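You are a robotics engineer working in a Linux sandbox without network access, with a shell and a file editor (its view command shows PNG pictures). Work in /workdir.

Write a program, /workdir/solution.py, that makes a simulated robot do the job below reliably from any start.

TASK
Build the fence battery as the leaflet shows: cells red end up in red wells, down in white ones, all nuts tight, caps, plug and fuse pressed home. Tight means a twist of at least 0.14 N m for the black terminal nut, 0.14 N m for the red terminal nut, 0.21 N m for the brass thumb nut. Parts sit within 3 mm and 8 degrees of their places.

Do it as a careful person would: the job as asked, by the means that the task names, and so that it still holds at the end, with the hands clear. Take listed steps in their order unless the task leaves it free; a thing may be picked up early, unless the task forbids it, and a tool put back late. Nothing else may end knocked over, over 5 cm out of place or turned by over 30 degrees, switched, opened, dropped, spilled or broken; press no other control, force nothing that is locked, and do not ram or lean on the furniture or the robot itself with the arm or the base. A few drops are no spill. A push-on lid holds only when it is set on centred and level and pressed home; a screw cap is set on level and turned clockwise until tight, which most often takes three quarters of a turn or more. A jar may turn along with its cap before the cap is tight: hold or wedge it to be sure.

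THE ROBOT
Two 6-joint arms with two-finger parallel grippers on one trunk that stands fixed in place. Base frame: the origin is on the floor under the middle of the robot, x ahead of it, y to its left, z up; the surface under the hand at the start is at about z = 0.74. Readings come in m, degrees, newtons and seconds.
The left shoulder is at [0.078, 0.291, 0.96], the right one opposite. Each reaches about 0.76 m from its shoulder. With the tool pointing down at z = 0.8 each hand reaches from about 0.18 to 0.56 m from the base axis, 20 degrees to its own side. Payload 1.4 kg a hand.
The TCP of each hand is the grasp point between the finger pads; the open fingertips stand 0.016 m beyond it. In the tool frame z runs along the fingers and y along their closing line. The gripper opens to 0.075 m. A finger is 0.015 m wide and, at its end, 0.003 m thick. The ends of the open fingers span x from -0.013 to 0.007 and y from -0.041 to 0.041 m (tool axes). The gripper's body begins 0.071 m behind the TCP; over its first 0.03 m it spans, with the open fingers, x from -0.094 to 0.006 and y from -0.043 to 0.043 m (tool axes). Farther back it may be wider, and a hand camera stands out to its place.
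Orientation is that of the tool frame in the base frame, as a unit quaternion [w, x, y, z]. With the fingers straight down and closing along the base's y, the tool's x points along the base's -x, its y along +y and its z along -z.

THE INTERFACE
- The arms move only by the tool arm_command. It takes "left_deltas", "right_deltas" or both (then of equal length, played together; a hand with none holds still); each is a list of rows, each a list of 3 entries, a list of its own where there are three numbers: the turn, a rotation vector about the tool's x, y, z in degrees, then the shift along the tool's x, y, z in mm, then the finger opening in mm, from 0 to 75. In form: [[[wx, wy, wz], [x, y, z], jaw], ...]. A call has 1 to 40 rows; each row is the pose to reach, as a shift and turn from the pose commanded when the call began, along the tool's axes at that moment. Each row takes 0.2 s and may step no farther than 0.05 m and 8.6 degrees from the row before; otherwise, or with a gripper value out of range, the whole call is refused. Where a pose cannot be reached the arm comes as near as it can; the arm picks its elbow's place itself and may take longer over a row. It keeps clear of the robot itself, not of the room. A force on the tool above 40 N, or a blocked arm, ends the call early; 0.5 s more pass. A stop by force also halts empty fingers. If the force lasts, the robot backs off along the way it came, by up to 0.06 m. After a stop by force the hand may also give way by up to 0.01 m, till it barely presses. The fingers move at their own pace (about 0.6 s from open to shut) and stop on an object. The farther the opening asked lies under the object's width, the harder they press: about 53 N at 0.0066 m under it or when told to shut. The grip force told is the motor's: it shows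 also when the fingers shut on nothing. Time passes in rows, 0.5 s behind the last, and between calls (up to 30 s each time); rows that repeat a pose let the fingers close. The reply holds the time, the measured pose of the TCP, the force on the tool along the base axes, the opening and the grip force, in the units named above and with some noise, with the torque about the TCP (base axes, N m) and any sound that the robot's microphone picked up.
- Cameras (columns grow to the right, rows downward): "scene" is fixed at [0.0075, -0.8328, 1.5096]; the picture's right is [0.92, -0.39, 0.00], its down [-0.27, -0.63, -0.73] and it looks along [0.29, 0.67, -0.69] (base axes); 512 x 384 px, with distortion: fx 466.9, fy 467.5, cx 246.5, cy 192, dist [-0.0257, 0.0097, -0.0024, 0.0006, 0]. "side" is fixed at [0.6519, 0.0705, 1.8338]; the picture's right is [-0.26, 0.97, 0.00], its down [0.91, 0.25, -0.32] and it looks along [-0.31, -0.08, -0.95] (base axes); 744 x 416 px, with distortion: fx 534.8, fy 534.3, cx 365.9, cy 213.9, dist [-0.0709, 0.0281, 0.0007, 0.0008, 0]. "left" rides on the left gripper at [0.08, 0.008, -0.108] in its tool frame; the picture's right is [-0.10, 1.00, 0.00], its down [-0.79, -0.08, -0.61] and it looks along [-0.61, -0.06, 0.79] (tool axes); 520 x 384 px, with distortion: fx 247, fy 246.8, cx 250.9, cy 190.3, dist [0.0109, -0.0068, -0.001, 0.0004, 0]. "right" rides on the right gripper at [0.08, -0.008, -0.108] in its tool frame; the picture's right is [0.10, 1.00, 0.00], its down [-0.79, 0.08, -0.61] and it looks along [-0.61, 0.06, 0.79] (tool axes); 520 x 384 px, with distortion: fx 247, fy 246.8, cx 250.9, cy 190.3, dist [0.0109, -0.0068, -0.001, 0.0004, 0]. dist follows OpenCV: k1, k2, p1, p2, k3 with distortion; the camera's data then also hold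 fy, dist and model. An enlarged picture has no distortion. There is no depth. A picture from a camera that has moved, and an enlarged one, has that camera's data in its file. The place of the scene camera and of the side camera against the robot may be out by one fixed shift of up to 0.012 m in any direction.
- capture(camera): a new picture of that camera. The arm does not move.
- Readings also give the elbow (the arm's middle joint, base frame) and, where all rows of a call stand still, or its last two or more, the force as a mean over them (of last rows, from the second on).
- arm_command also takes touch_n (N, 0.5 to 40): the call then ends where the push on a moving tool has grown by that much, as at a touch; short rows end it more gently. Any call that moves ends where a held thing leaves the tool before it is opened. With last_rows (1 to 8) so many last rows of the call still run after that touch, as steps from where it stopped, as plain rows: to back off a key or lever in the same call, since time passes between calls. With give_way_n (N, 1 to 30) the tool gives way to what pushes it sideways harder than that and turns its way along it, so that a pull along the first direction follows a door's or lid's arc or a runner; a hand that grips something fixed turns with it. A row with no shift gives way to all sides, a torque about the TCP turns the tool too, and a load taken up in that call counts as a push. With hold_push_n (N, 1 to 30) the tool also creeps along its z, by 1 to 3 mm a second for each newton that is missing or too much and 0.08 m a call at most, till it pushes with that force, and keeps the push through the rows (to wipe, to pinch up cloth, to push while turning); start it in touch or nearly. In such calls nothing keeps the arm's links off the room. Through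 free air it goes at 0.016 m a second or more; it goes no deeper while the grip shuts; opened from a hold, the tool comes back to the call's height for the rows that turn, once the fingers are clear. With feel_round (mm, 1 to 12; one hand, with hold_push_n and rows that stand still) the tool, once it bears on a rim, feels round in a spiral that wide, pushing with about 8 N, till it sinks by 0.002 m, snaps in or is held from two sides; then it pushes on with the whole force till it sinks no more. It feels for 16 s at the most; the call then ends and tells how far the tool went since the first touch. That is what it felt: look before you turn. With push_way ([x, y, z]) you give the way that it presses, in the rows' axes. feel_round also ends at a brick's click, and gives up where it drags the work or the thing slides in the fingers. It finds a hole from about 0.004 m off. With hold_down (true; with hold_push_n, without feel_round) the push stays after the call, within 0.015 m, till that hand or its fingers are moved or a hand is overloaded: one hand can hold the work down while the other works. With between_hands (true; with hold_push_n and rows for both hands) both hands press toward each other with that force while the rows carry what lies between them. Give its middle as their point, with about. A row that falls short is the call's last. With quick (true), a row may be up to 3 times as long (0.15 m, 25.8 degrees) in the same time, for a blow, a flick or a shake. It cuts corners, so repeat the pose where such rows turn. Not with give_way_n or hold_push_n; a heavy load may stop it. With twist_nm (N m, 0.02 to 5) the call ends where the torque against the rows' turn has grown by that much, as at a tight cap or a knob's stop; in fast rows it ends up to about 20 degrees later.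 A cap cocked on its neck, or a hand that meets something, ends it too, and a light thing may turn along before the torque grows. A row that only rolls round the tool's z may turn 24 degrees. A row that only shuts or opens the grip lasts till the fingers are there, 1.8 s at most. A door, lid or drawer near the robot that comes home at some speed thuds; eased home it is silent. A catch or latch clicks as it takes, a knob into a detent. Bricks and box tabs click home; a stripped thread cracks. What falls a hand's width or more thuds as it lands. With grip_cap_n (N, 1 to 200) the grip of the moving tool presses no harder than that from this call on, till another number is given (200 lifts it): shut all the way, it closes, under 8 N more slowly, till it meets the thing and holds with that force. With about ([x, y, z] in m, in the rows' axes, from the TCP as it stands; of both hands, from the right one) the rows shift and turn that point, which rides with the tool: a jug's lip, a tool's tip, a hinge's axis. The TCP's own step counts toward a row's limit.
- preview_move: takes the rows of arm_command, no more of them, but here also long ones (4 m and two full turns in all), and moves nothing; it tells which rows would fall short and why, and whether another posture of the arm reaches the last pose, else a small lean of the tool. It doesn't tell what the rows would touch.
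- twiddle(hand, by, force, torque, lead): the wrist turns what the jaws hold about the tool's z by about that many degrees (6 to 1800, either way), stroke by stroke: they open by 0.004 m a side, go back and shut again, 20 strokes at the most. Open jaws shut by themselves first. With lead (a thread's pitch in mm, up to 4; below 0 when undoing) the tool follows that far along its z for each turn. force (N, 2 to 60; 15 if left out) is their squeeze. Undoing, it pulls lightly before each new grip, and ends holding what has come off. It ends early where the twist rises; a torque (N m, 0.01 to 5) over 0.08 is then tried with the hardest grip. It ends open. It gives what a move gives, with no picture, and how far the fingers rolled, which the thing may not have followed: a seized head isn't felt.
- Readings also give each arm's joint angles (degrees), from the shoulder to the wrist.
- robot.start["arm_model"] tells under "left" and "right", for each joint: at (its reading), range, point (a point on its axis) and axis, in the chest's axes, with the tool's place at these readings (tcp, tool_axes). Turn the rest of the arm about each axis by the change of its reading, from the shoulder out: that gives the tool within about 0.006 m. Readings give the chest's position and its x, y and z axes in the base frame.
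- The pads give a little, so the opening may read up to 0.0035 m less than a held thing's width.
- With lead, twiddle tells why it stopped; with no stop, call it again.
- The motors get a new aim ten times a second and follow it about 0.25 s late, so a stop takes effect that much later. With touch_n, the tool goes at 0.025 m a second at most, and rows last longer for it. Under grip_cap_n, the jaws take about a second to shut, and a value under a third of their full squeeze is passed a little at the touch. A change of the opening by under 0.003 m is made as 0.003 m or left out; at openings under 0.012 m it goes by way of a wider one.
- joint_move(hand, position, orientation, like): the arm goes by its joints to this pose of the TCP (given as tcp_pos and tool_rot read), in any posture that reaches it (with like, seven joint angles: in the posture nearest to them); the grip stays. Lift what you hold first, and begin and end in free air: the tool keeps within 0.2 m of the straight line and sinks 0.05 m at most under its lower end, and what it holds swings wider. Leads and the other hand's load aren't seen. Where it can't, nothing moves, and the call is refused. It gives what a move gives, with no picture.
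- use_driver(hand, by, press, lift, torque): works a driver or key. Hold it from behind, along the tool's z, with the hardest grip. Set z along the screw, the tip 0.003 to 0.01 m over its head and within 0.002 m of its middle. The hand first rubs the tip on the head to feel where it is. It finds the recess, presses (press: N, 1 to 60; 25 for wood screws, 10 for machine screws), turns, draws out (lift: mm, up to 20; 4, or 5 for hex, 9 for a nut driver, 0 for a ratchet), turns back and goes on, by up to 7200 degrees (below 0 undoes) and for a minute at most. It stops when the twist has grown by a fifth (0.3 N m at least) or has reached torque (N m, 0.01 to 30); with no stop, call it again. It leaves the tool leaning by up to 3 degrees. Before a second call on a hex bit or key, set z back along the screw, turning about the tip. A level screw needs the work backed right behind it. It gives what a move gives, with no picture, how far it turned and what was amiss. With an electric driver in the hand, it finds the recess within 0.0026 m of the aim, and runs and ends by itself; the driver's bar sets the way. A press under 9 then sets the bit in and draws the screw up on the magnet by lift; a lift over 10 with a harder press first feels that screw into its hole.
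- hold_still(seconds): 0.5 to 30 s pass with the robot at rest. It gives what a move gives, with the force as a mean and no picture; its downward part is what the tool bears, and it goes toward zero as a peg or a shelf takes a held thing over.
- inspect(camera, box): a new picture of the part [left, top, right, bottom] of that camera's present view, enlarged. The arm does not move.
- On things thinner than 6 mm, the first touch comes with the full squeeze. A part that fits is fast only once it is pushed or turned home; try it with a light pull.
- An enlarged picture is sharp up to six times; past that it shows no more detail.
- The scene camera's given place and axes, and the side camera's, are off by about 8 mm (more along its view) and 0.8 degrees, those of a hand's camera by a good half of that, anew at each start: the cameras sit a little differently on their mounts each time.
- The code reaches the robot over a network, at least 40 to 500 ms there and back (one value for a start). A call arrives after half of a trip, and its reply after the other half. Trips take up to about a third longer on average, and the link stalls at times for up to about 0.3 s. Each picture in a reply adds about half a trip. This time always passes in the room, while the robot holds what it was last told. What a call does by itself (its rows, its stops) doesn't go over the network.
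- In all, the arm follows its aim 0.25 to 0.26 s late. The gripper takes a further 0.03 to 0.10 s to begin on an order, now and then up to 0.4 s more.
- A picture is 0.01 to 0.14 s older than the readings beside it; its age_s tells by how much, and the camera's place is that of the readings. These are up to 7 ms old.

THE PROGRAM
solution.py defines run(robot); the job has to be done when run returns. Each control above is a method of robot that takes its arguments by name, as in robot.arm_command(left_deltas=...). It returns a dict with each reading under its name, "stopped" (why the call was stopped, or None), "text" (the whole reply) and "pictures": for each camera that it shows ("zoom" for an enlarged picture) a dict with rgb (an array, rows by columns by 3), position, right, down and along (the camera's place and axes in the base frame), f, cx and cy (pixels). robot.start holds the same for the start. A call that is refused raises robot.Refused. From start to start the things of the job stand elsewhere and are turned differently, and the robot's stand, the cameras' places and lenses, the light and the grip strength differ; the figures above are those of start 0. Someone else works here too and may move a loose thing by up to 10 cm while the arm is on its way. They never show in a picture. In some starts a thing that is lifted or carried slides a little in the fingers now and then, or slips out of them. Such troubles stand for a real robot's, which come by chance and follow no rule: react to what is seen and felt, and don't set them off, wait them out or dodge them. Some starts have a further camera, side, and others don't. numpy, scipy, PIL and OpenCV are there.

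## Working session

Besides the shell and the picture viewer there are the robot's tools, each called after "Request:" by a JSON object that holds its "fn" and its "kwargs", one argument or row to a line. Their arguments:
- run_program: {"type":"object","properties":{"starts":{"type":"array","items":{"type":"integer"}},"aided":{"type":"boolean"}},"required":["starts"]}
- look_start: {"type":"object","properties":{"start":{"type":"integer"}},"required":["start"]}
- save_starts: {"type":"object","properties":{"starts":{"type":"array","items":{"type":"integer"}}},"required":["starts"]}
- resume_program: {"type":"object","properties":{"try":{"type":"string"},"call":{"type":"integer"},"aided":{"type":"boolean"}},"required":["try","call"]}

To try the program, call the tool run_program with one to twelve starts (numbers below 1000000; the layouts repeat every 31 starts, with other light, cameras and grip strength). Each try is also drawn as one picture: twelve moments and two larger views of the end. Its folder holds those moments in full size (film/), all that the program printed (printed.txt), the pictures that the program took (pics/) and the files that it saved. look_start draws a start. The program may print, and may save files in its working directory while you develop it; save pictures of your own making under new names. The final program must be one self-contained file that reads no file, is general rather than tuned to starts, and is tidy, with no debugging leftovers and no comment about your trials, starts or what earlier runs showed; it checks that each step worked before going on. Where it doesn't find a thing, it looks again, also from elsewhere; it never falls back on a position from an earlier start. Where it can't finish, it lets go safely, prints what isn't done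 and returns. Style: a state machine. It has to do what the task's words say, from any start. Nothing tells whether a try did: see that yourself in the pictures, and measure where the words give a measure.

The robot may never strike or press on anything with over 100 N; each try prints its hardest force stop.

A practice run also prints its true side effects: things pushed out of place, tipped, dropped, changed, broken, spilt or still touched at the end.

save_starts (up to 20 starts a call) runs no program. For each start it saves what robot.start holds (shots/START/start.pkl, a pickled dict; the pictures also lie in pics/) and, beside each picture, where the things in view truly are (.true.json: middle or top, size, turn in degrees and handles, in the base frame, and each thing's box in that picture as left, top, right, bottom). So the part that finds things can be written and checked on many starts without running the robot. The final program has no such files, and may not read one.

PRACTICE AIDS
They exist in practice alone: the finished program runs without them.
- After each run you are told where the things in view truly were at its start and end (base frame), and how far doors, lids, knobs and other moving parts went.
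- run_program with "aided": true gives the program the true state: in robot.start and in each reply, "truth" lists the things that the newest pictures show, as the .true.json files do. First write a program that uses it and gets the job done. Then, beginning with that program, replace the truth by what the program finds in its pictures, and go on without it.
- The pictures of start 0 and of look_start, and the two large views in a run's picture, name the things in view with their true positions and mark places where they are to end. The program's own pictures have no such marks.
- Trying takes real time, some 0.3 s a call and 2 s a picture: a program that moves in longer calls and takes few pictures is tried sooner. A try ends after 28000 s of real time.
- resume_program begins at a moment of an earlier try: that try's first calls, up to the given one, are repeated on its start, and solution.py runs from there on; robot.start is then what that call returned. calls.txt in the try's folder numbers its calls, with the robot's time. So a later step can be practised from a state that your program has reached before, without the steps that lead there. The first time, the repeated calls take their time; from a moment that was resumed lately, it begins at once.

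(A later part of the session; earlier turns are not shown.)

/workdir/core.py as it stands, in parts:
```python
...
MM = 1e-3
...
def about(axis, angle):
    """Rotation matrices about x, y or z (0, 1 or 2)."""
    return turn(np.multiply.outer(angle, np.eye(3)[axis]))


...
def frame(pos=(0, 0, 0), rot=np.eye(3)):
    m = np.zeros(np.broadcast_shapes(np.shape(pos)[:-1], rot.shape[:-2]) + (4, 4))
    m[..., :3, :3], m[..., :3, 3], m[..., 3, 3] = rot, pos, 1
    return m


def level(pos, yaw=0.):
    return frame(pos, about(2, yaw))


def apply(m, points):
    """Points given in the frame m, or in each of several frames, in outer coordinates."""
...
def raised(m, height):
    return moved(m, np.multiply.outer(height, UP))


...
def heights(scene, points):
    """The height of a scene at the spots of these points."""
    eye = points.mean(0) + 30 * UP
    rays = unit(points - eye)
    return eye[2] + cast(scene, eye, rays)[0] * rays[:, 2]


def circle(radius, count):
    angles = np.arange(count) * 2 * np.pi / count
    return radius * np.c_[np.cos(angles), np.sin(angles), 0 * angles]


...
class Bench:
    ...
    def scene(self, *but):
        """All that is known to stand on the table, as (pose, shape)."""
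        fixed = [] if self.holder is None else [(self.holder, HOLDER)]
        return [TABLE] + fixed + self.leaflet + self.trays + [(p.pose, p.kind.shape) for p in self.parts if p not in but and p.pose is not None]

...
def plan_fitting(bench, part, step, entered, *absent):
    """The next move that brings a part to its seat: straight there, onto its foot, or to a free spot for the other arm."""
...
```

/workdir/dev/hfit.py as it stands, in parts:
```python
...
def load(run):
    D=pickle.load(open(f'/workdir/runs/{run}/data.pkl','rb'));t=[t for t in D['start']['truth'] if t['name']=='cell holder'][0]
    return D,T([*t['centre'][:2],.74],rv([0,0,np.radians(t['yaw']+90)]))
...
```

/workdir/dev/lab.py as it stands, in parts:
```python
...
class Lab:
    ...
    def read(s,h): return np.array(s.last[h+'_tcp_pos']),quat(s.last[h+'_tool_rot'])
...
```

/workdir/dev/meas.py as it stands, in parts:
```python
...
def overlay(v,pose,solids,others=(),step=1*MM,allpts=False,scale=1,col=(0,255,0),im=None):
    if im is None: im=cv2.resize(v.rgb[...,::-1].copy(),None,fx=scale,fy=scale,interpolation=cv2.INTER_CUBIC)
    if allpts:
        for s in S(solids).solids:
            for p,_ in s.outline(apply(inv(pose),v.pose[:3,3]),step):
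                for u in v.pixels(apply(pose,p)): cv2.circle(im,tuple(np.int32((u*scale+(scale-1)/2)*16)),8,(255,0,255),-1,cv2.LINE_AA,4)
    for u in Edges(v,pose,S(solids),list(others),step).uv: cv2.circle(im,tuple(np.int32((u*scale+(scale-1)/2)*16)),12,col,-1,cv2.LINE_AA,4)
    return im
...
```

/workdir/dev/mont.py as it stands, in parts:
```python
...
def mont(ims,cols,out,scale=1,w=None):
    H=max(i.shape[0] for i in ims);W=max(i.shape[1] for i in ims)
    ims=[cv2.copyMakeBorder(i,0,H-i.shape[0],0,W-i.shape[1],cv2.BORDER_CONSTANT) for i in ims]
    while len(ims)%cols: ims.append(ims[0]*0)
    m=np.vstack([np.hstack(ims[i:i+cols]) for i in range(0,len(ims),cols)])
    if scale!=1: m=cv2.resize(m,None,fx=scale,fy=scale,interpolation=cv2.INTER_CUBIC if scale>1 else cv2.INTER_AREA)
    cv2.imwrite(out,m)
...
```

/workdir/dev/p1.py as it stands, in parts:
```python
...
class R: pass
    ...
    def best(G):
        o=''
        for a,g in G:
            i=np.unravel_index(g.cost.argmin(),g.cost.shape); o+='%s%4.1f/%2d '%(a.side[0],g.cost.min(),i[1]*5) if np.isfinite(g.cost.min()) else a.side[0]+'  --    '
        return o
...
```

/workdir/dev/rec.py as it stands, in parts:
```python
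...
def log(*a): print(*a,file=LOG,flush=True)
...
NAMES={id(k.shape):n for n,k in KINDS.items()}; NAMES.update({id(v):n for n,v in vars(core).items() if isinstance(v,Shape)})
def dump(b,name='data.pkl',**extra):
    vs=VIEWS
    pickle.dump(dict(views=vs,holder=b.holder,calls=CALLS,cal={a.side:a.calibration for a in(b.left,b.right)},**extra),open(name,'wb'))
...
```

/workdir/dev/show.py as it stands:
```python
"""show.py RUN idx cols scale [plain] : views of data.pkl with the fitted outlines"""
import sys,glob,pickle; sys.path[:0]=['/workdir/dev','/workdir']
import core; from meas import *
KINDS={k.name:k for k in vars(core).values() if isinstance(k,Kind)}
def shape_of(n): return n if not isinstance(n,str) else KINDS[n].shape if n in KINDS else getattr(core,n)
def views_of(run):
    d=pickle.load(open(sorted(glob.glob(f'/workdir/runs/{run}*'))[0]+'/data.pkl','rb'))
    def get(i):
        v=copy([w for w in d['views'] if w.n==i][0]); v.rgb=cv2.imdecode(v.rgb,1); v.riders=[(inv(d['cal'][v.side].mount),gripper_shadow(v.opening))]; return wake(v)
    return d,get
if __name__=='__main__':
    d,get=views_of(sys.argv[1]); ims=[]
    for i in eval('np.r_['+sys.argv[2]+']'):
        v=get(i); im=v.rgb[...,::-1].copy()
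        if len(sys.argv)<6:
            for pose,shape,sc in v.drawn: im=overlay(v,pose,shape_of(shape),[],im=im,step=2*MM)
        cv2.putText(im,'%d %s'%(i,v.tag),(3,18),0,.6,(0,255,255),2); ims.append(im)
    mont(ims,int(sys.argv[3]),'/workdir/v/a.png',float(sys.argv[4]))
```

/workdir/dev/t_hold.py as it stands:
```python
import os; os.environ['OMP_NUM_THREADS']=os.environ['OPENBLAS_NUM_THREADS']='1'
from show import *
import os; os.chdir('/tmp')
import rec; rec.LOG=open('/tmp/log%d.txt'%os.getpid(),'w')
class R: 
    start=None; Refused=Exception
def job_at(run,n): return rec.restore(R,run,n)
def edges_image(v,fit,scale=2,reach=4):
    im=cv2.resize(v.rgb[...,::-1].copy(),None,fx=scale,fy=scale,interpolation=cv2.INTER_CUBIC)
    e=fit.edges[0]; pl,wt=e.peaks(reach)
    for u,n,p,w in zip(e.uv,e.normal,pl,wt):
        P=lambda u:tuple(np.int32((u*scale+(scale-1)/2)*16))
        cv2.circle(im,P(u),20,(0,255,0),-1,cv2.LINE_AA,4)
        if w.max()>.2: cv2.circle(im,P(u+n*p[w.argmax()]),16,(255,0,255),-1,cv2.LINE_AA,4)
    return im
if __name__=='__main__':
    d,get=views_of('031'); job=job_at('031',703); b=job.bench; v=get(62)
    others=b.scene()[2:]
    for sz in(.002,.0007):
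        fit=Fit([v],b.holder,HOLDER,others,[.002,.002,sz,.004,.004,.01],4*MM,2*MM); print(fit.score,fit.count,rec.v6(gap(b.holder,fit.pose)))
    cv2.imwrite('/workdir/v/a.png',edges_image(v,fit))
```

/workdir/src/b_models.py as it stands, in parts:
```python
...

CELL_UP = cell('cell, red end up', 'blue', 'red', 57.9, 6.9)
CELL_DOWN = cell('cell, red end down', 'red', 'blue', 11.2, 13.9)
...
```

```bash
cd /workdir && for s in 7 10; do echo "#### $s"; grep -E "DROP|TROUBLE|SKIPPED|  plan|locate cell|RESTING" runs/040_start$s/log.txt | sed -e 's/array//g; s/cell, red end/c/; s/  */ /g; s/ scores//' | grep -v "locate c [a-z]* (" | cut -c1-170 | tail -n +3; done
```

```text
#### 7
 plan c up right final cost 1.8 tilt 35 open 52 rel 46 head 30>41 sweep 0 hold 54.0
DROP c up row 5 of 12 at [ 0.5 -0.1 0.9] open 0.0
TROUBLE the right arm was stopped on its way
 locate c up 0.91 (([124., 384., 9.]), 0) (([114., 138., 16.]), 88) (([121., 259., 9.]), 0) (([123., 321., 9.]), 0)
 plan c up right via cost 10.1 tilt 37 open 52 rel 46 head 4>-41 sweep 0 hold 48.9
 plan c up right via cost 2.7 tilt 10 open 52 rel 46 head -41>60 sweep 0 hold 46.3
 plan c up right final cost 1.1 tilt 4 open 52 rel 46 head 50>51 sweep 0 hold 51.8
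 plan c up right final cost 0.8 tilt 10 open 52 rel 46 head 50>71 sweep 0 hold 51.2
TROUBLE the c up left the fingers
 locate c up 1.13 (([124., 384., 9.]), 0) (([-140., 257., 9.]), 0) (([121., 259., 9.]), 0) (([123., 321., 9.]), 0)
 plan c up right final cost 1.0 tilt 10 open 52 rel 46 head 110>71 sweep 0 hold 51.2
 RESTING [ 0.6 -0.1 -0.9 -0.3 -0.1 0.1]
 plan c up right final cost 3.0 tilt 45 open 52 rel 46 head 40>41 sweep 0 hold 54.9
DROP c up row 6 of 17 at [ 0.6 -0.1 0.9] open 0.0
TROUBLE the right arm was stopped on its way
 locate c up 1.12 0.28 (([123., 383., 9.]), 0) (([123., 136., 16.]), 90) (([121., 320., 9.]), 0)
TROUBLE no arm can take the c up where it lies
 locate c up 0.64 0.12 0.10 (([123., 383., 9.]), 0) (([124., 138., 17.]), 91) (([121., 320., 9.]), 0)
TROUBLE no arm can take the c up where it lies
 locate c up 0.38 0.30 0.19 0.15 0.05 (([123., 383., 9.]), 0) None (([121., 320., 9.]), 0)
 locate c up 0.36 0.12 0.11 0.07 0.04 0.03 (([123., 383., 9.]), 0) None (([121., 320., 9.]), 0)
 locate c up 0.29 0.28 (([123., 383., 9.]), 0) None (([121., 320., 9.]), 0)
 locate c up 1.04 0.27 0.06 (([123., 383., 9.]), 0) (([116., 140., 24.]), 87) (([121., 320., 9.]), 0)
TROUBLE no arm can take the c up where it lies
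SKIPPED c up
 plan c up left final cost 1.1 tilt 30 open 52 rel 46 head -20>-29 sweep 0 hold 53.5
 RESTING [-0.4 1.1 -0.4 -0.1 0.1 0.2]
 plan c up left final cost 3.3 tilt 45 open 52 rel 46 head -10>-49 sweep 0 hold 54.9
DROP c up row 1 of 28 at [0.6 0.2 0.9] open 0.0
TROUBLE the left arm was stopped on its way
 locate c up 1.01 0.42 0.33 0.10 0.08 0.05 (([135., 349., 33.]), 97) None
TROUBLE no arm can take the c up where it lies
 locate c up 0.64 0.16 0.14 0.12 0.11 0.11 (([133., 353., 33.]), 96) None
TROUBLE no arm can take the c up where it lies
 locate c up 1.07 0.36 0.12 0.10 0.08 0.06 (([141., 345., 31.]), 95) None
TROUBLE no arm can take the c up where it lies
SKIPPED c up
 plan c down right final cost 0.7 tilt 25 open 52 rel 46 head 30>-49 sweep 0 hold 53.0
DROP c down row 6 of 28 at [0.5 0. 1. ] open 0.0
TROUBLE the right arm was stopped on its way
 locate c down 1.07 0.98 0.11 0.08 (([ 61., 389., 9.]), 0) (([ 60., 326., 9.]), 0) (([ 58., 263., 9.]), 0) (([104., 75., 16.]), 90)
 plan c down right via cost 17.4 tilt 30 open 52 rel 46 head 73>139 sweep 0 hold 48.7
 plan c down left via cost 1.0 tilt 45 open 52 rel 46 head -41>-120 sweep 0 hold 40.8
TROUBLE the c down is not where it was seen
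 locate c down 0.86 0.56 (([ 61., 389., 9.]), 0) (([ 60., 326., 9.]), 0) (([ 58., 263., 9.]), 0) (([ 25., 149., 17.]), 91)
 plan c down right via cost 4.4 tilt 16 open 52 rel 46 head 0>-160 sweep 0 hold 42.0
 plan c down right final cost 0.5 tilt 10 open 52 rel 46 head -29>-49 sweep 0 hold 51.2
 plan c down right final cost 0.5 tilt 10 open 52 rel 46 head -30>-49 sweep 0 hold 51.2
 RESTING [ 0. -0.3 -0.3 0. 0.1 0.1]
 plan c down right final cost 1.6 tilt 30 open 52 rel 46 head 40>-39 sweep 0 hold 53.5
DROP c down row 7 of 27 at [0.5 0. 1. ] open 0.0
TROUBLE the right arm was stopped on its way
 locate c down 0.96 0.11 (([ 62., 388., 9.]), 0) (([ 60., 325., 9.]), 0) (([ 26., 237., 9.]), 0)
 plan c down right final cost 0.6 tilt 25 open 52 rel 46 head 50>-39 sweep 0 hold 53.0
 RESTING [ 0.7 0.1 -0.9 0.1 -0. 0.1]
 plan c down right final cost 2.6 tilt 40 open 52 rel 46 head 40>41 sweep 0 hold 54.5
DROP c down row 4 of 25 at [0.5 0.1 1. ] open 0.0
TROUBLE the right arm was stopped on its way
 locate c down 0.95 0.31 0.23 0.08 (([ 61., 389., 9.]), 0) (([ -5., 300., 26.]), 91)
TROUBLE no arm can take the c down where it lies
 locate c down 0.62 0.53 0.25 0.07 0.02 0.01 (([ 61., 389., 9.]), 0) (([ -5., 300., 27.]), 92)
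TROUBLE no arm can take the c down where it lies
 locate c down 0.54 0.39 0.26 0.02 (([ 61., 389., 9.]), 0) (([-109., 168., 25.]), 90)
 plan c down left via cost 1.0 tilt 45 open 52 rel 46 head -41>-120 sweep 0 hold 40.8
TROUBLE the c down is not where it was seen
SKIPPED c down
 plan c down left via cost 2.3 tilt 10 open 52 rel 46 head -10>-10 sweep 0 hold 51.2
 plan c down right final cost 0.5 tilt 20 open 52 rel 46 head 50>41 sweep 0 hold 52.4
 RESTING [ 0.5 0.6 -0.3 -0.1 0.1 0.1]
#### 10
 plan c up right final cost 0.5 tilt 25 open 52 rel 46 head 30>46 sweep 0 hold 53.0
 RESTING [-0.1 -0.2 -1. -0.1 -0. 0. ]
 plan c up right final cost 1.3 tilt 30 open 52 rel 46 head 40>46 sweep 0 hold 53.5
DROP c up row 4 of 14 at [ 0.5 -0.1 0.9] open 0.0
TROUBLE the right arm was stopped on its way
 locate c up 0.63 0.13 (([185., 373., 9.]), 0) (([194., 182., 48.]), 110) (([183., 309., 9.]), 0)
TROUBLE no arm can take the c up where it lies
 locate c up 0.44 0.33 0.06 (([185., 373., 9.]), 0) None (([183., 309., 9.]), 0)
 locate c up 0.56 0.28 0.08 0.06 (([185., 373., 9.]), 0) (([194., 178., 36.]), 108) (([183., 309., 9.]), 0)
TROUBLE no arm can take the c up where it lies
 locate c up 0.27 0.25 0.06 (([185., 373., 9.]), 0) None (([183., 309., 9.]), 0)
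 locate c up 0.33 0.23 (([185., 373., 9.]), 0) None (([183., 309., 9.]), 0)
 locate c up 0.38 0.07 0.06 (([185., 373., 9.]), 0) (([179., 187., 46.]), 109) (([183., 309., 9.]), 0)
TROUBLE no arm can take the c up where it lies
SKIPPED c up
 plan c up left final cost 0.5 tilt 25 open 52 rel 46 head -20>-34 sweep 0 hold 53.0
DROP c up row 3 of 20 at [0.6 0.1 0.9] open 0.0
TROUBLE the left arm was stopped on its way
 locate c up 0.88 0.33 0.27 0.25 0.17 0.06 (([185., 373., 9.]), 0) (([188., 311., 33.]), 97) None
 locate c up 0.37 0.30 0.23 0.09 0.06 0.06 (([185., 373., 9.]), 0) (([188., 311., 33.]), 97) None
 locate c up 0.16 0.14 0.03 (([185., 373., 9.]), 0) (([188., 311., 33.]), 97) None
 locate c up 0.35 0.12 0.11 0.09 0.05 0.01 (([185., 373., 9.]), 0) (([188., 311., 33.]), 97) (([196., 181., 37.]), 109)
TROUBLE no arm can take the c up where it lies
 locate c up 0.18 0.15 0.14 0.10 0.04 0.02 (([185., 373., 9.]), 0) (([188., 311., 33.]), 97) None
 locate c up 0.22 0.19 0.11 0.10 0.08 0.07 (([185., 373., 9.]), 0) (([188., 311., 33.]), 97) None
 locate c up 0.13 0.08 0.08 (([185., 373., 9.]), 0) (([188., 311., 33.]), 97) None
 locate c up 0.21 0.13 0.10 0.07 (([185., 373., 9.]), 0) (([188., 311., 33.]), 97) None
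TROUBLE a c up was not found
 locate c up 0.16 0.16 0.11 0.09 0.04 (([185., 373., 9.]), 0) (([188., 311., 33.]), 97) None
 locate c up 0.14 0.09 0.06 0.04 0.01 0.01 (([185., 373., 9.]), 0) (([188., 311., 33.]), 97) None
 locate c up 0.18 0.05 0.04 (([185., 373., 9.]), 0) (([188., 311., 33.]), 97) None
 locate c up 0.25 0.21 0.10 0.09 0.08 0.05 (([185., 373., 9.]), 0) (([188., 311., 33.]), 97) None
TROUBLE a c up was not found
SKIPPED c up
 plan c up left final cost 2.6 tilt 40 open 52 rel 46 head 10>-54 sweep 0 hold 54.5
 RESTING [ 0.1 0.2 -1. 0.1 0. 0. ]
 plan c down right final cost 0.6 tilt 15 open 52 rel 46 head 40>-44 sweep 0 hold 51.8
 RESTING [-0.2 0.1 -0.1 0.1 0. -0.1]
 plan c down right final cost 0.5 tilt 20 open 52 rel 46 head 40>-34 sweep 0 hold 52.4
DROP c down row 2 of 17 at [ 0.5 -0. 0.9] open 0.0
TROUBLE the right arm was stopped on its way
 locate c down 0.80 0.02 (([119., 377., 9.]), 0) (([117., 315., 9.]), 0) (([122., 232., 40.]), 103)
 plan c down left via cost 2.5 tilt 28 open 52 rel 46 head -136>-40 sweep 0 hold 45.9
 plan c down right final cost 0.3 tilt 15 open 52 rel 46 head 60>-4 sweep 0 hold 50.6
 plan c down right final cost 0.3 tilt 5 open 52 rel 46 head 60>-4 sweep 0 hold 50.6
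 RESTING [ 0.3 0.3 -0.6 0. 0. 0.3]
 plan c down right final cost 1.1 tilt 30 open 52 rel 46 head 50>26 sweep 0 hold 53.5
DROP c down row 6 of 24 at [0.5 0.1 1. ] open 0.0
TROUBLE the right arm was stopped on its way
 locate c down 0.64 0.52 0.38 0.13 0.08 0.05 (([119., 378., 9.]), 0) (([261., 161., 15.]), 70)
TROUBLE no arm can take the c down where it lies
 locate c down 0.81 0.36 0.12 (([119., 378., 9.]), 0) (([103., 298., 26.]), 91)
 plan c down left via cost 1.4 tilt 46 open 52 rel 46 head 40>40 sweep 0 hold 40.8
TROUBLE the c down is not where it was seen
 locate c down 0.37 0.33 0.17 0.14 (([119., 378., 9.]), 0) None
 locate c down 0.54 0.48 0.22 0.13 0.13 0.06 (([119., 378., 9.]), 0) (([257., 179., 24.]), 77)
 plan c down right via cost 2.1 tilt 32 open 52 rel 46 head -1>-40 sweep 0 hold 40.8
TROUBLE the c down is not where it was seen
SKIPPED c down
 plan c down right final cost 2.4 tilt 40 open 52 rel 46 head 50>46 sweep 0 hold 54.5
 RESTING [ 0.5 1.2 -1.1 -0.5 0.2 0.1]
```

```bash
cd /workdir && for s in 1 2 4 8 13 15 16 20 21 23; do grep -n -B4 -A5 -E "TROUBLE the (left|right) arm was stopped|left the fingers" runs/038_start$s/log.txt | grep -E "TROUBLE|== (insert|set_down|recover|grasp)|locate [a-z]|    !" | sed -e 's/array//g; s/  */ /g' | cut -c1-150 | sed "s/^/$s: /"; done; grep -h -i -E "left|slid" runs/038_start*/calls.txt | grep -v deltas | cut -c1-200 | head
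```

```text
1: 656-== insert white cap call 683 t 1411 cpu 70
1: 657- ! 684 1413.6 stopped in row 8 (right hand): the held thing left the tool; the commanded pose is now the measured one []
1: 658:TROUBLE the right arm was stopped on its way
1: 659-== recover white cap call 684 t 1414 cpu 70
2: 63-== insert cell, red end up call 125 t 196 cpu 40
2: 64- ! 126 198.3 stopped in row 5 (left hand): the held thing left the tool; the commanded pose is now the measured one []
2: 65:TROUBLE the left arm was stopped on its way
2: 66-== recover cell, red end up call 126 t 198 cpu 40
13: 309-== insert link plate call 374 t 647 cpu 54
13: 310- ! 375 648.8 stopped in row 5 (right hand): the held thing left the tool; the commanded pose is now the measured one []
13: 311:TROUBLE the right arm was stopped on its way
13: 312-== recover link plate call 375 t 649 cpu 54
13: 328- ! 403 689.9 stopped in row 8 (right hand): the held thing left the tool; the commanded pose is now the measured one []
13: 331:TROUBLE the link plate left the fingers
13: 332-== recover link plate call 405 t 693 cpu 56
13: 350-== insert link plate call 433 t 732 cpu 59
13: 351- ! 434 733.5 stopped in row 4 (right hand): the held thing left the tool; the commanded pose is now the measured one []
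13: 352:TROUBLE the right arm was stopped on its way
13: 353-== recover link plate call 434 t 734 cpu 59
21: 255- ! 324 732.4 stopped in row 4 (right hand): the held thing left the tool; the commanded pose is now the measured one []
21: 257:TROUBLE the cell, red end down left the fingers
21: 258-== recover cell, red end down call 326 t 737 cpu 48
23: 1201-== insert plug call 1229 t 2483 cpu 109
23: 1202- ! 1230 2484.7 stopped in row 5 (right hand): the held thing left the tool; the commanded pose is now the measured one []
23: 1203:TROUBLE the right arm was stopped on its way
23: 1204-== recover plug call 1230 t 2485 cpu 109
```

```bash
cd /workdir && for s in 6 11; do echo "#### $s"; grep -E "DROP|TROUBLE|SKIPPED|  plan|locate cell|RESTING" runs/040_start$s/log.txt | sed -e 's/array//g; s/cell, red end/c/; s/  */ /g; s/ scores//; s/ open 52 rel 46//; s/sweep 0 //; s/(\(\[[^]]*\]\), 0)//g' | grep -v "locate c [a-z]* (" | grep -v "stopped on its way" | cut -c1-130 | tail -n +3; done
```

```text
#### 6
 plan c up left final cost 0.4 tilt 5 head -20>12 hold 50.6
DROP c up row 7 of 13 at [ 0.4 -0. 0.9] open 0.0
 locate c up 1.04 0.24 0.07 (([ 84., 132., 25.]), 82) (([154., 316., 9.]), 0) (([162., 378., 9.]), 0) (([148., 254., 9.]), 0)
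 plan c down left via cost 0.3 tilt 10 head -30>-30 hold 51.2
DROP c down row 3 of 13 at [0.4 0.1 0.9] open 0.0
 plan c up left via cost 1.5 tilt 32 head -107>100 hold 40.9
TROUBLE the c up is not where it was seen
 locate c up 0.78 0.36 0.07 (([ 98., 119., 24.]), 74) (([154., 316., 9.]), 0) (([162., 378., 9.]), 0) (([148., 254., 9.]), 0)
 plan c up left via cost 1.6 tilt 9 head 84>-80 hold 45.1
TROUBLE the fingers did not get round the c up
SKIPPED c up
 plan c up left via cost 2.8 tilt 27 open 46 rel 46 head -96>100 hold 40.9
TROUBLE the c up is not where it was seen
 locate c up 0.64 0.39 0.12 (([ 98., 118., 24.]), 76) (([154., 316., 9.]), 0) (([162., 378., 9.]), 0) (([148., 254., 9.]), 0)
 plan c up left via cost 3.5 tilt 31 head -95>60 hold 40.8
TROUBLE the c up is not where it was seen
 locate c up 0.38 0.33 0.17 None (([154., 316., 9.]), 0) (([162., 378., 9.]), 0) (([148., 254., 9.]), 0)
 locate c up 0.51 0.34 0.19 0.10 0.05 (([135., 254., 40.]), 99) (([154., 316., 9.]), 0) (([162., 378., 9.]), 0) (([148., 254., 9.]
 plan c down left via cost 0.4 tilt 10 head 10>-60 hold 51.2
DROP c down row 6 of 20 at [0.4 0.1 0.9] open 0.0
 plan c up right via cost 1.0 tilt 44 head 31>-80 hold 41.1
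TROUBLE the c up is not where it was seen
SKIPPED c up
 plan c up left final cost 0.5 tilt 25 head 0>-48 hold 53.0
 locate c up 0.81 0.53 0.50 0.32 0.29 0.14 (([147., 259., 43.]), 105) (([154., 316., 9.]), 0) (([162., 378., 9.]), 0) (([ 95., 118
 plan c up left via cost 3.7 tilt 13 head 69>-80 hold 46.3
 plan c up left via cost 3.6 tilt 18 head 85>-80 hold 45.5
 plan c up left via cost 3.4 tilt 18 open 46 rel 46 head 87>-80 hold 44.7
 plan c up left final cost 0.5 tilt 25 head -60>-48 hold 53.0
 RESTING [-0.3 0.8 -0.4 -0.1 0. 0.2]
 plan c up left final cost 0.4 tilt 15 head -10>-48 hold 51.8
DROP c up row 8 of 23 at [0.5 0.1 1. ] open 0.0
 locate c up 0.56 0.51 0.20 0.12 (([149., 260., 43.]), 105) (([-47., 236., 25.]), 90) (([164., 379., 9.]), 0)
TROUBLE no arm can take the c up where it lies
 locate c up 0.63 0.43 0.17 (([149., 260., 43.]), 105) (([-49., 237., 27.]), 92) (([164., 379., 9.]), 0)
TROUBLE no arm can take the c up where it lies
 locate c up 0.38 0.30 0.09 0.04 (([149., 260., 43.]), 105) None (([164., 379., 9.]), 0)
 locate c up 0.65 0.33 0.14 (([149., 260., 43.]), 105) (([134., 237., 25.]), 86) (([164., 379., 9.]), 0)
 plan c up left via cost 2.8 tilt 16 head 12>60 hold 41.8
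 plan c up right final cost 0.6 tilt 18 head 60>102 hold 50.6
 plan c up right final cost 0.5 tilt 5 head 60>102 hold 50.6
 RESTING [-0.2 0.1 -0.8 -0.3 0. -0. ]
 plan c down left final cost 0.3 tilt 15 head -10>-47 hold 51.8
 RESTING [-0.1 0.3 -0. 0.1 0. -0.1]
 plan c down left final cost 1.1 tilt 30 head 0>-48 hold 53.5
DROP c down row 5 of 23 at [0.5 0.2 0.9] open 0.0
 locate c down 0.86 0.67 0.25 0.21 0.18 0.16 (([130., 346., 9.]), 0) (([ 21., 239., 25.]), 90) None
 plan c down left final cost 1.2 tilt 30 head 30>-48 hold 53.5
 RESTING [ 0.4 -0.3 -0.5 0.1 0.1 0.1]
 plan c down right via cost 5.3 tilt 30 head 6>-80 hold 41.3
TROUBLE the c down is not where it was seen
 locate c down 0.63 0.62 0.06 0.04 (([ 20., 241., 25.]), 90) (([ 10., 248., 36.]), 88)
TROUBLE no arm can take the c down where it lies
 locate c down 0.00 None (([ 10., 248., 36.]), 88)
 locate c down 0.02 None (([ 10., 248., 36.]), 88)
 locate c down None (([ 10., 248., 36.]), 88)
 locate c down 0.26 None (([ 10., 248., 36.]), 88)
 locate c down None (([ 10., 248., 36.]), 88)
 locate c down 0.12 None (([ 10., 248., 36.]), 88)
 locate c down 0.01 None (([ 10., 248., 36.]), 88)
 locate c down 0.02 None (([ 10., 248., 36.]), 88)
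 locate c down None (([ 10., 248., 36.]), 88)
 locate c down 0.25 None (([ 10., 248., 36.]), 88)
 locate c down None (([ 10., 248., 36.]), 88)
 locate c down 0.13 None (([ 10., 248., 36.]), 88)
SKIPPED c down
 plan c down left via cost 2.7 tilt 23 head 9>60 hold 41.5
 plan c down left via cost 2.8 tilt 24 head 8>60 hold 41.5
TROUBLE the c down is not where it was seen
 locate c down 0.24 0.17 0.13 None None
 locate c down 0.17 0.11 0.08 0.04 0.02 None None
 locate c down None None
 locate c down 0.19 0.03 0.02 None None
 locate c down None None
 locate c down 0.27 0.19 0.08 None None
 locate c down 0.20 0.10 0.08 None None
 locate c down 0.17 0.12 0.12 None None
 locate c down None None
 locate c down 0.38 0.18 0.11 0.05 0.00 (([ 15., 234., 35.]), 87) None
 locate c down 0.61 (([ 15., 234., 35.]), 87) (([ 21., 255., 37.]), 91)
TROUBLE no arm can take the c down where it lies
 locate c down 0.10 0.09 0.06 (([ 15., 234., 35.]), 87) None
 locate c down 0.11 0.02 0.02 (([ 15., 234., 35.]), 87) None
 locate c down 0.04 0.02 (([ 15., 234., 35.]), 87) None
 locate c down 0.32 0.20 0.05 0.04 (([ 15., 234., 35.]), 87) (([ 21., 255., 36.]), 93)
TROUBLE no arm can take the c down where it lies
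SKIPPED c down
#### 11
 plan c up right final cost 1.1 tilt 30 head 40>45 hold 53.5
DROP c up row 5 of 13 at [ 0.5 -0.1 0.9] open 0.0
 locate c up 1.08 0.17 0.14 (([168., 375., 9.]), 0) (([120., 120., 17.]), 91) (([164., 313., 9.]), 0) (([161., 250., 9.]), 0)
 plan c up right via cost 1.6 tilt 41 open 46 rel 46 head 86>-120 hold 40.9
 plan c up right final cost 0.4 tilt 6 head -20>15 hold 50.6
 locate c up 1.15 (([168., 375., 9.]), 0) (([ 5., -309., 9.]), 0) (([164., 313., 9.]), 0) (([161., 250., 9.]), 0)
 plan c up right final cost 0.5 tilt 5 head -60>15 hold 50.6
 RESTING [-0.4 0.6 -0.1 0.1 0.2 0. ]
 plan c up right final cost 2.3 tilt 40 head 40>45 hold 54.5
DROP c up row 10 of 15 at [ 0.5 -0.2 0.9] open 0.0
 locate c up 0.70 (([170., 375., 9.]), 0) (([165., 313., 9.]), 0) (([237., -12., 18.]), 92)
TROUBLE no arm can take the c up where it lies
 locate c up 0.60 0.29 0.13 0.10 0.02 (([170., 375., 9.]), 0) (([165., 313., 9.]), 0) (([238., -12., 18.]), 91)
TROUBLE no arm can take the c up where it lies
 locate c up 0.36 0.27 0.22 0.13 (([170., 375., 9.]), 0) (([165., 313., 9.]), 0) None
 locate c up 0.89 0.26 (([170., 375., 9.]), 0) (([165., 313., 9.]), 0) (([225., -12., 30.]), 92)
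TROUBLE no arm can take the c up where it lies
SKIPPED c up
 plan c up left final cost 0.5 tilt 20 head -20>-35 hold 52.4
 RESTING [-0.3 1. -0.3 -0. 0.1 0.1]
 plan c up left final cost 1.7 tilt 35 head -10>-55 hold 54.0
DROP c up row 19 of 25 at [ 0.4 -0.2 0.9] open 0.0
 locate c up 0.47 0.24 0.23 0.23 0.18 0.14 (([ 2., -36., 27.]), 89) None
TROUBLE no arm can take the c up where it lies
 locate c up 0.37 0.29 0.28 0.24 0.04 None None
 locate c up 0.50 0.31 0.31 0.30 0.13 (([223., -11., 32.]), 92) None
TROUBLE no arm can take the c up where it lies
 locate c up 0.37 0.22 0.20 0.16 0.14 None None
 locate c up 0.30 0.27 0.21 0.15 0.13 0.13 None None
 locate c up 0.26 0.06 0.05 None None
 locate c up 0.29 0.19 0.17 0.13 0.09 0.07 None None
SKIPPED c up
 plan c down right final cost 0.7 tilt 20 head 40>-45 hold 52.4
DROP c down row 7 of 28 at [ 0.5 -0. 1. ] open 0.0
 locate c down 0.99 0.20 0.13 0.13 (([103., 381., 9.]), 0) (([100., 319., 9.]), 0) (([ 97., 257., 9.]), 0) (([ 62., 173., 26.]), 9
 plan c down left via cost 1.9 tilt 41 open 46 rel 46 head 22>60 hold 40.9
 plan c down right final cost 0.5 tilt 11 head 60>-45 hold 51.2
 RESTING [ 0.3 -0.2 -0.2 0.1 -0. 0. ]
 plan c down right final cost 1.1 tilt 25 head 40>-35 hold 53.0
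DROP c down row 7 of 22 at [ 0.5 -0. 0.9] open 0.0
 locate c down 0.96 (([103., 381., 9.]), 0) (([100., 319., 9.]), 0) (([ 40., 181., 16.]), 89)
 plan c down right via cost 6.0 tilt 24 head 81>-40 hold 41.5
 plan c down right via cost 6.0 tilt 28 head 83>-40 hold 41.5
TROUBLE the c down is not where it was seen
 locate c down 0.53 0.26 (([103., 381., 9.]), 0) (([100., 319., 9.]), 0) (([ 41., 179., 16.]), 87)
 plan c down right via cost 8.3 tilt 17 head 80>-40 hold 41.8
 plan c down left via cost 9.9 tilt 18 head -97>55 hold 48.2
 plan c down left via cost 0.9 tilt 25 head 55>-80 hold 45.1
 plan c down right final cost 0.3 tilt 10 head 40>-15 hold 51.2
 RESTING [ 0.5 -0. -0.8 -0.1 0.1 0.1]
 plan c down right final cost 2.3 tilt 40 head 50>45 hold 54.5
DROP c down row 2 of 26 at [0.5 0.1 1. ] open 0.0
 locate c down 1.03 (([104., 381., 9.]), 0) (([114., 328., 15.]), 2)
 plan c down right final cost 2.8 tilt 40 head 50>45 hold 54.5
 RESTING [ 0.3 0.7 -0.8 -0.5 0. -0. ]
 plan c down right final cost 3.3 tilt 45 head 50>15 hold 54.9
TROUBLE the c down did not go into its place
 plan c down right final cost 0.7 tilt 43 open 52 rel 45 head 15>55 hold 54.6
TROUBLE the c down did not go into its place
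 plan c down right final cost 1.7 tilt 42 head 55>5 hold 54.4
TROUBLE the c down did not go into its place
 plan c down right via cost 0.3 tilt 40 open 52 rel 45 head 5>50 hold 54.2
 plan c down right final cost 1.6 tilt 6 head 50>45 hold 55.6
TROUBLE the c down left the fingers
SKIPPED c down
```

```bash
cd /workdir && cat > dev/x.py <<'E'
from t_hold import *
import re
for f in sorted(glob.glob('/workdir/runs/0[23]*/log.txt')):
    L=open(f).read()
    ev=re.findall(r'! (\d+) ([\d.]+) stopped in row (\d+) \((\w+) hand\): the held thing left',L)
    if not ev: continue
    d=pickle.load(open(f.replace('log.txt','data.pkl'),'rb')); C=d['calls']
    for n,t,row,side in ev:
        k=min(range(len(C)),key=lambda i:abs(C[i]['t']-float(t)))
        j=k-1
        while j>0 and not(C[j-1]['opening']>C[j]['opening']+4): j-=1
        kind=re.findall(r'== \w+ (.*?) call',L[:L.index('! %s %s'%(n,t))])[-1]
        print(f.split('/')[-2],kind,'row',row,'dt %.1f'%(C[k]['t']-C[j]['t']),((C[k]['tool']-C[j]['tool'])[:3,3]*1000).round())
E
python3 dev/x.py
```

```text
038_start1 white cap row 8 dt 6.5 [ 13.  12. 170.]
038_start13 link plate row 5 dt 5.7 [  2.  -1. 128.]
038_start13 link plate row 8 dt 2.7 [ 1. -0. 29.]
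038_start13 link plate row 4 dt 5.6 [  2.  -1. 107.]
038_start2 cell, red end up row 5 dt 6.1 [10. -8. 87.]
038_start21 cell, red end down row 4 dt 26.2 [ 176. -275.   31.]
038_start23 plug row 5 dt 6.0 [ -3.  -2. 133.]
```

```bash
cd /workdir && for s in 6 7 10 11; do grep -B2 "is not where it was seen" runs/040_start$s/log.txt | grep -E "sight|plan" | sed "s/^/$s /" | cut -c1-120; done; cat dev/show.py
```

```text
6   sight 67 0.15 (fit 0.28) [ 6.7 -7.3 -1.3 -0.4 -0.2  4.9]
6   sight 78 0.01 (fit 0.15) [ 0.2  4.1  0.3  1.5 -0.2  2.8]
6   sight 87 0.01 (fit 0.11) [-0.1  2.5  0.1  1.  -0.1  0.3]
6   sight 114 0.07 (fit 0.16) [ 2.3 -1.8  0.3  0.4 -0.5 -3.9]
6   sight 238 0.11 (fit 0.50) [ 3.2 -1.1  0.5 -0.1  0.8 -0.1]
6   sight 448 0.12 (fit 0.51) [ 0.5  1.2 -2.1 -0.1  1.1  0.1]
7   sight 217 0.15 (fit 0.35) [-1.2  0.8 -1.4  0.6  0.6  0.1]
7   sight 291 0.17 (fit 0.35) [-0.1  1.8 -1.4  0.6  0.7  0.4]
10   sight 519 0.06 (fit 0.48) [ 2.6  2.8 -2.5  0.3 -0.4  0.2]
10   sight 543 0.14 (fit 0.24) [ 5.4 -0.9 -1.9 -0.1  2.4  2.7]
11   sight 287 0.15 (fit 0.52) [ 1.3  0.8 -1.1  1.8 -0.3 -3. ]
"""show.py RUN idx cols scale [plain] : views of data.pkl with the fitted outlines"""
import sys,glob,pickle; sys.path[:0]=['/workdir/dev','/workdir']
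import core; from meas import *
KINDS={k.name:k for k in vars(core).values() if isinstance(k,Kind)}
def shape_of(n): return n if not isinstance(n,str) else KINDS[n].shape if n in KINDS else getattr(core,n)
def views_of(run):
    d=pickle.load(open(sorted(glob.glob(f'/workdir/runs/{run}*'))[0]+'/data.pkl','rb'))
    def get(i):
        v=copy([w for w in d['views'] if w.n==i][0]); v.rgb=cv2.imdecode(v.rgb,1); v.riders=[(inv(d['cal'][v.side].mount),gripper_shadow(v.opening))]; return wake(v)
    return d,get
if __name__=='__main__':
    d,get=views_of(sys.argv[1]); ims=[]
    for i in eval('np.r_['+sys.argv[2]+']'):
        v=get(i); im=v.rgb[...,::-1].copy()
        if len(sys.argv)<6:
            for pose,shape,sc in v.drawn: im=overlay(v,pose,shape_of(shape),[],im=im,step=2*MM)
        cv2.putText(im,'%d %s'%(i,v.tag),(3,18),0,.6,(0,255,255),2); ims.append(im)
    mont(ims,int(sys.argv[3]),'/workdir/v/a.png',float(sys.argv[4]))
```

```bash
cd /workdir && cat > dev/shows.py <<'E'
"""shows.py cols scale RUN:i,j RUN:k ... [plain]"""
from show import *
ims=[]; plain='plain' in sys.argv
for a in [a for a in sys.argv[3:] if ':' in a]:
    run,idx=a.split(':',1); d,get=views_of(run)
    for i in eval('np.r_['+idx+']'):
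        v=get(i); im=v.rgb[...,::-1].copy()
        if not plain:
            for pose,shape,sc in v.drawn[:1]: im=overlay(v,pose,shape_of(shape),[],im=im,step=2*MM)
        cv2.putText(im,'%s %d %s'%(run[4:],i,v.tag),(3,22),0,.8,(0,255,255),2); ims.append(im)
mont(ims,int(sys.argv[1]),'/workdir/v/a.png',float(sys.argv[2]))
E
python3 dev/shows.py 4 .72 040_start6:67,78,87,114,238,448 040_start7:217,291 040_start10:519,543 040_start11:287
```

```text
(no output)
```

View /workdir/v/a.png

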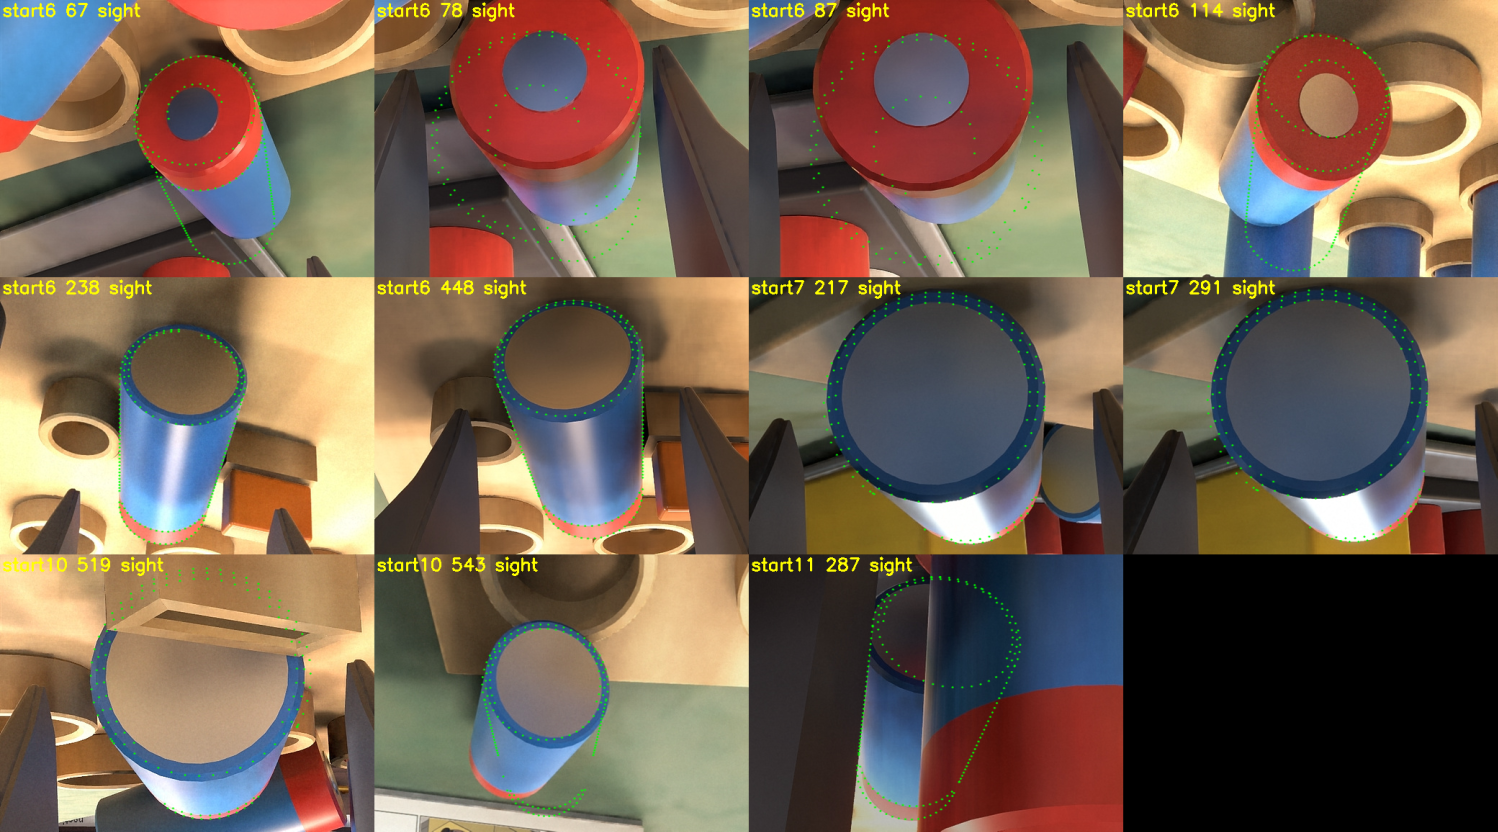

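```bash
cd /workdir && cat > dev/t_lie.py <<'E'
"""share of sampled resting poses of a fallen cell for which a plan exists"""
from t_hold import *
import time
RUNS=['038_start%d'%s for s in(1,2,4,8,13,15,16,20,21,23)]+['040_start%d'%s for s in(6,7,10,11)]
def first_job(run):
    L=open(f'/workdir/runs/{run}/log.txt').read().split('\n')
    return job_at(run,int([l for l in L if l.startswith('== choose') or l.startswith('== approach')][1].split('call')[1].split()[0]))
def rest(b,part,at,yaw):
    k=part.kind; sc=b.scene(*[p for p in b.parts if p.kind in(CELL_UP,CELL_DOWN)]); best=None
    pts=np.vstack([circle(.016,16)+[0,0,z] for z in np.linspace(0,.07,15)])
    for lean in np.arange(66,115,4):
        P=level([*at[:2],.78],yaw)@frame(rot=about(1,lean*DEG))@frame(-k.shape.middle); W=apply(P,pts)
        up=(heights(sc,W)-W[:,2]).max()
        if best is None or up<best[0]: best=up,raised(P,up)
    return best[1]
if __name__=='__main__':
  rng=np.random.default_rng(1); out=[]
  for run in RUNS[int(sys.argv[1])::2]:
    job=first_job(run); b=job.bench; cells=[p for p in b.parts if p.kind in(CELL_UP,CELL_DOWN)]; poses=[p.pose for p in cells]; res=[]; t=time.process_time()
    while len(res)<16:
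        i=rng.integers(8); part=cells[i]
        for p in cells: p.pose=None
        a=rng.uniform(0,6.3); at=poses[i][:3,3]+rng.uniform(.02,.11)*np.array([np.cos(a),np.sin(a),0])
        P=rest(b,part,at,rng.uniform(0,6.3))
        if apply(P,part.kind.shape.middle)[2]>.785: continue
        part.pose=P; m=plan_fitting(b,part,STEPS[i],False); res.append(m.cost)
        if m.cost==np.inf: out.append((run,i,P))
    print(run,'far %.2f'%max(p[0,3] for p in poses),' '.join('%.0f'%c for c in sorted(res)),'cpu %.1f'%((time.process_time()-t)/16))
  pickle.dump(out,open('/tmp/lie%s.pkl'%sys.argv[1],'wb'))
E
python3 dev/t_lie.py 0 > /tmp/o1 & python3 dev/t_lie.py 1 > /tmp/o2; wait; cat /tmp/o1 /tmp/o2
```

```text
038_start1 far 0.50 1 1 1 1 1 1 1 1 1 1 2 10 10 10 10 10 cpu 0.3
038_start4 far 0.60 1 1 1 1 1 1 1 2 10 10 10 10 12 inf inf inf cpu 0.2
038_start13 far 0.49 1 1 1 1 1 1 1 1 1 1 2 2 2 8 10 10 cpu 0.3
038_start16 far 0.55 1 1 1 1 1 1 1 1 1 2 2 3 3 4 10 10 cpu 0.2
038_start21 far 0.62 1 1 1 1 1 1 1 1 2 3 10 10 10 inf inf inf cpu 0.2
040_start6 far 0.51 1 1 1 1 1 1 1 1 2 2 3 3 10 10 10 10 cpu 0.3
040_start10 far 0.54 1 1 1 1 1 1 1 2 2 4 5 10 10 10 10 10 cpu 0.2
038_start2 far 0.63 1 1 1 1 1 1 2 2 10 10 10 10 10 inf inf inf cpu 0.2
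038_start8 far 0.60 1 1 1 1 1 1 1 1 2 10 10 10 inf inf inf inf cpu 0.3
038_start15 far 0.59 1 1 1 1 1 1 1 1 1 1 2 2 10 10 11 inf cpu 0.2
038_start20 far 0.56 1 1 1 1 1 1 1 1 1 10 10 10 10 11 12 inf cpu 0.2
038_start23 far 0.65 1 1 2 3 10 10 11 11 inf inf inf inf inf inf inf inf cpu 0.1
040_start7 far 0.59 1 1 1 1 1 4 5 10 10 10 10 10 10 10 inf inf cpu 0.2
040_start11 far 0.54 1 1 1 1 1 1 1 1 2 3 10 10 10 10 inf inf cpu 0.2
```

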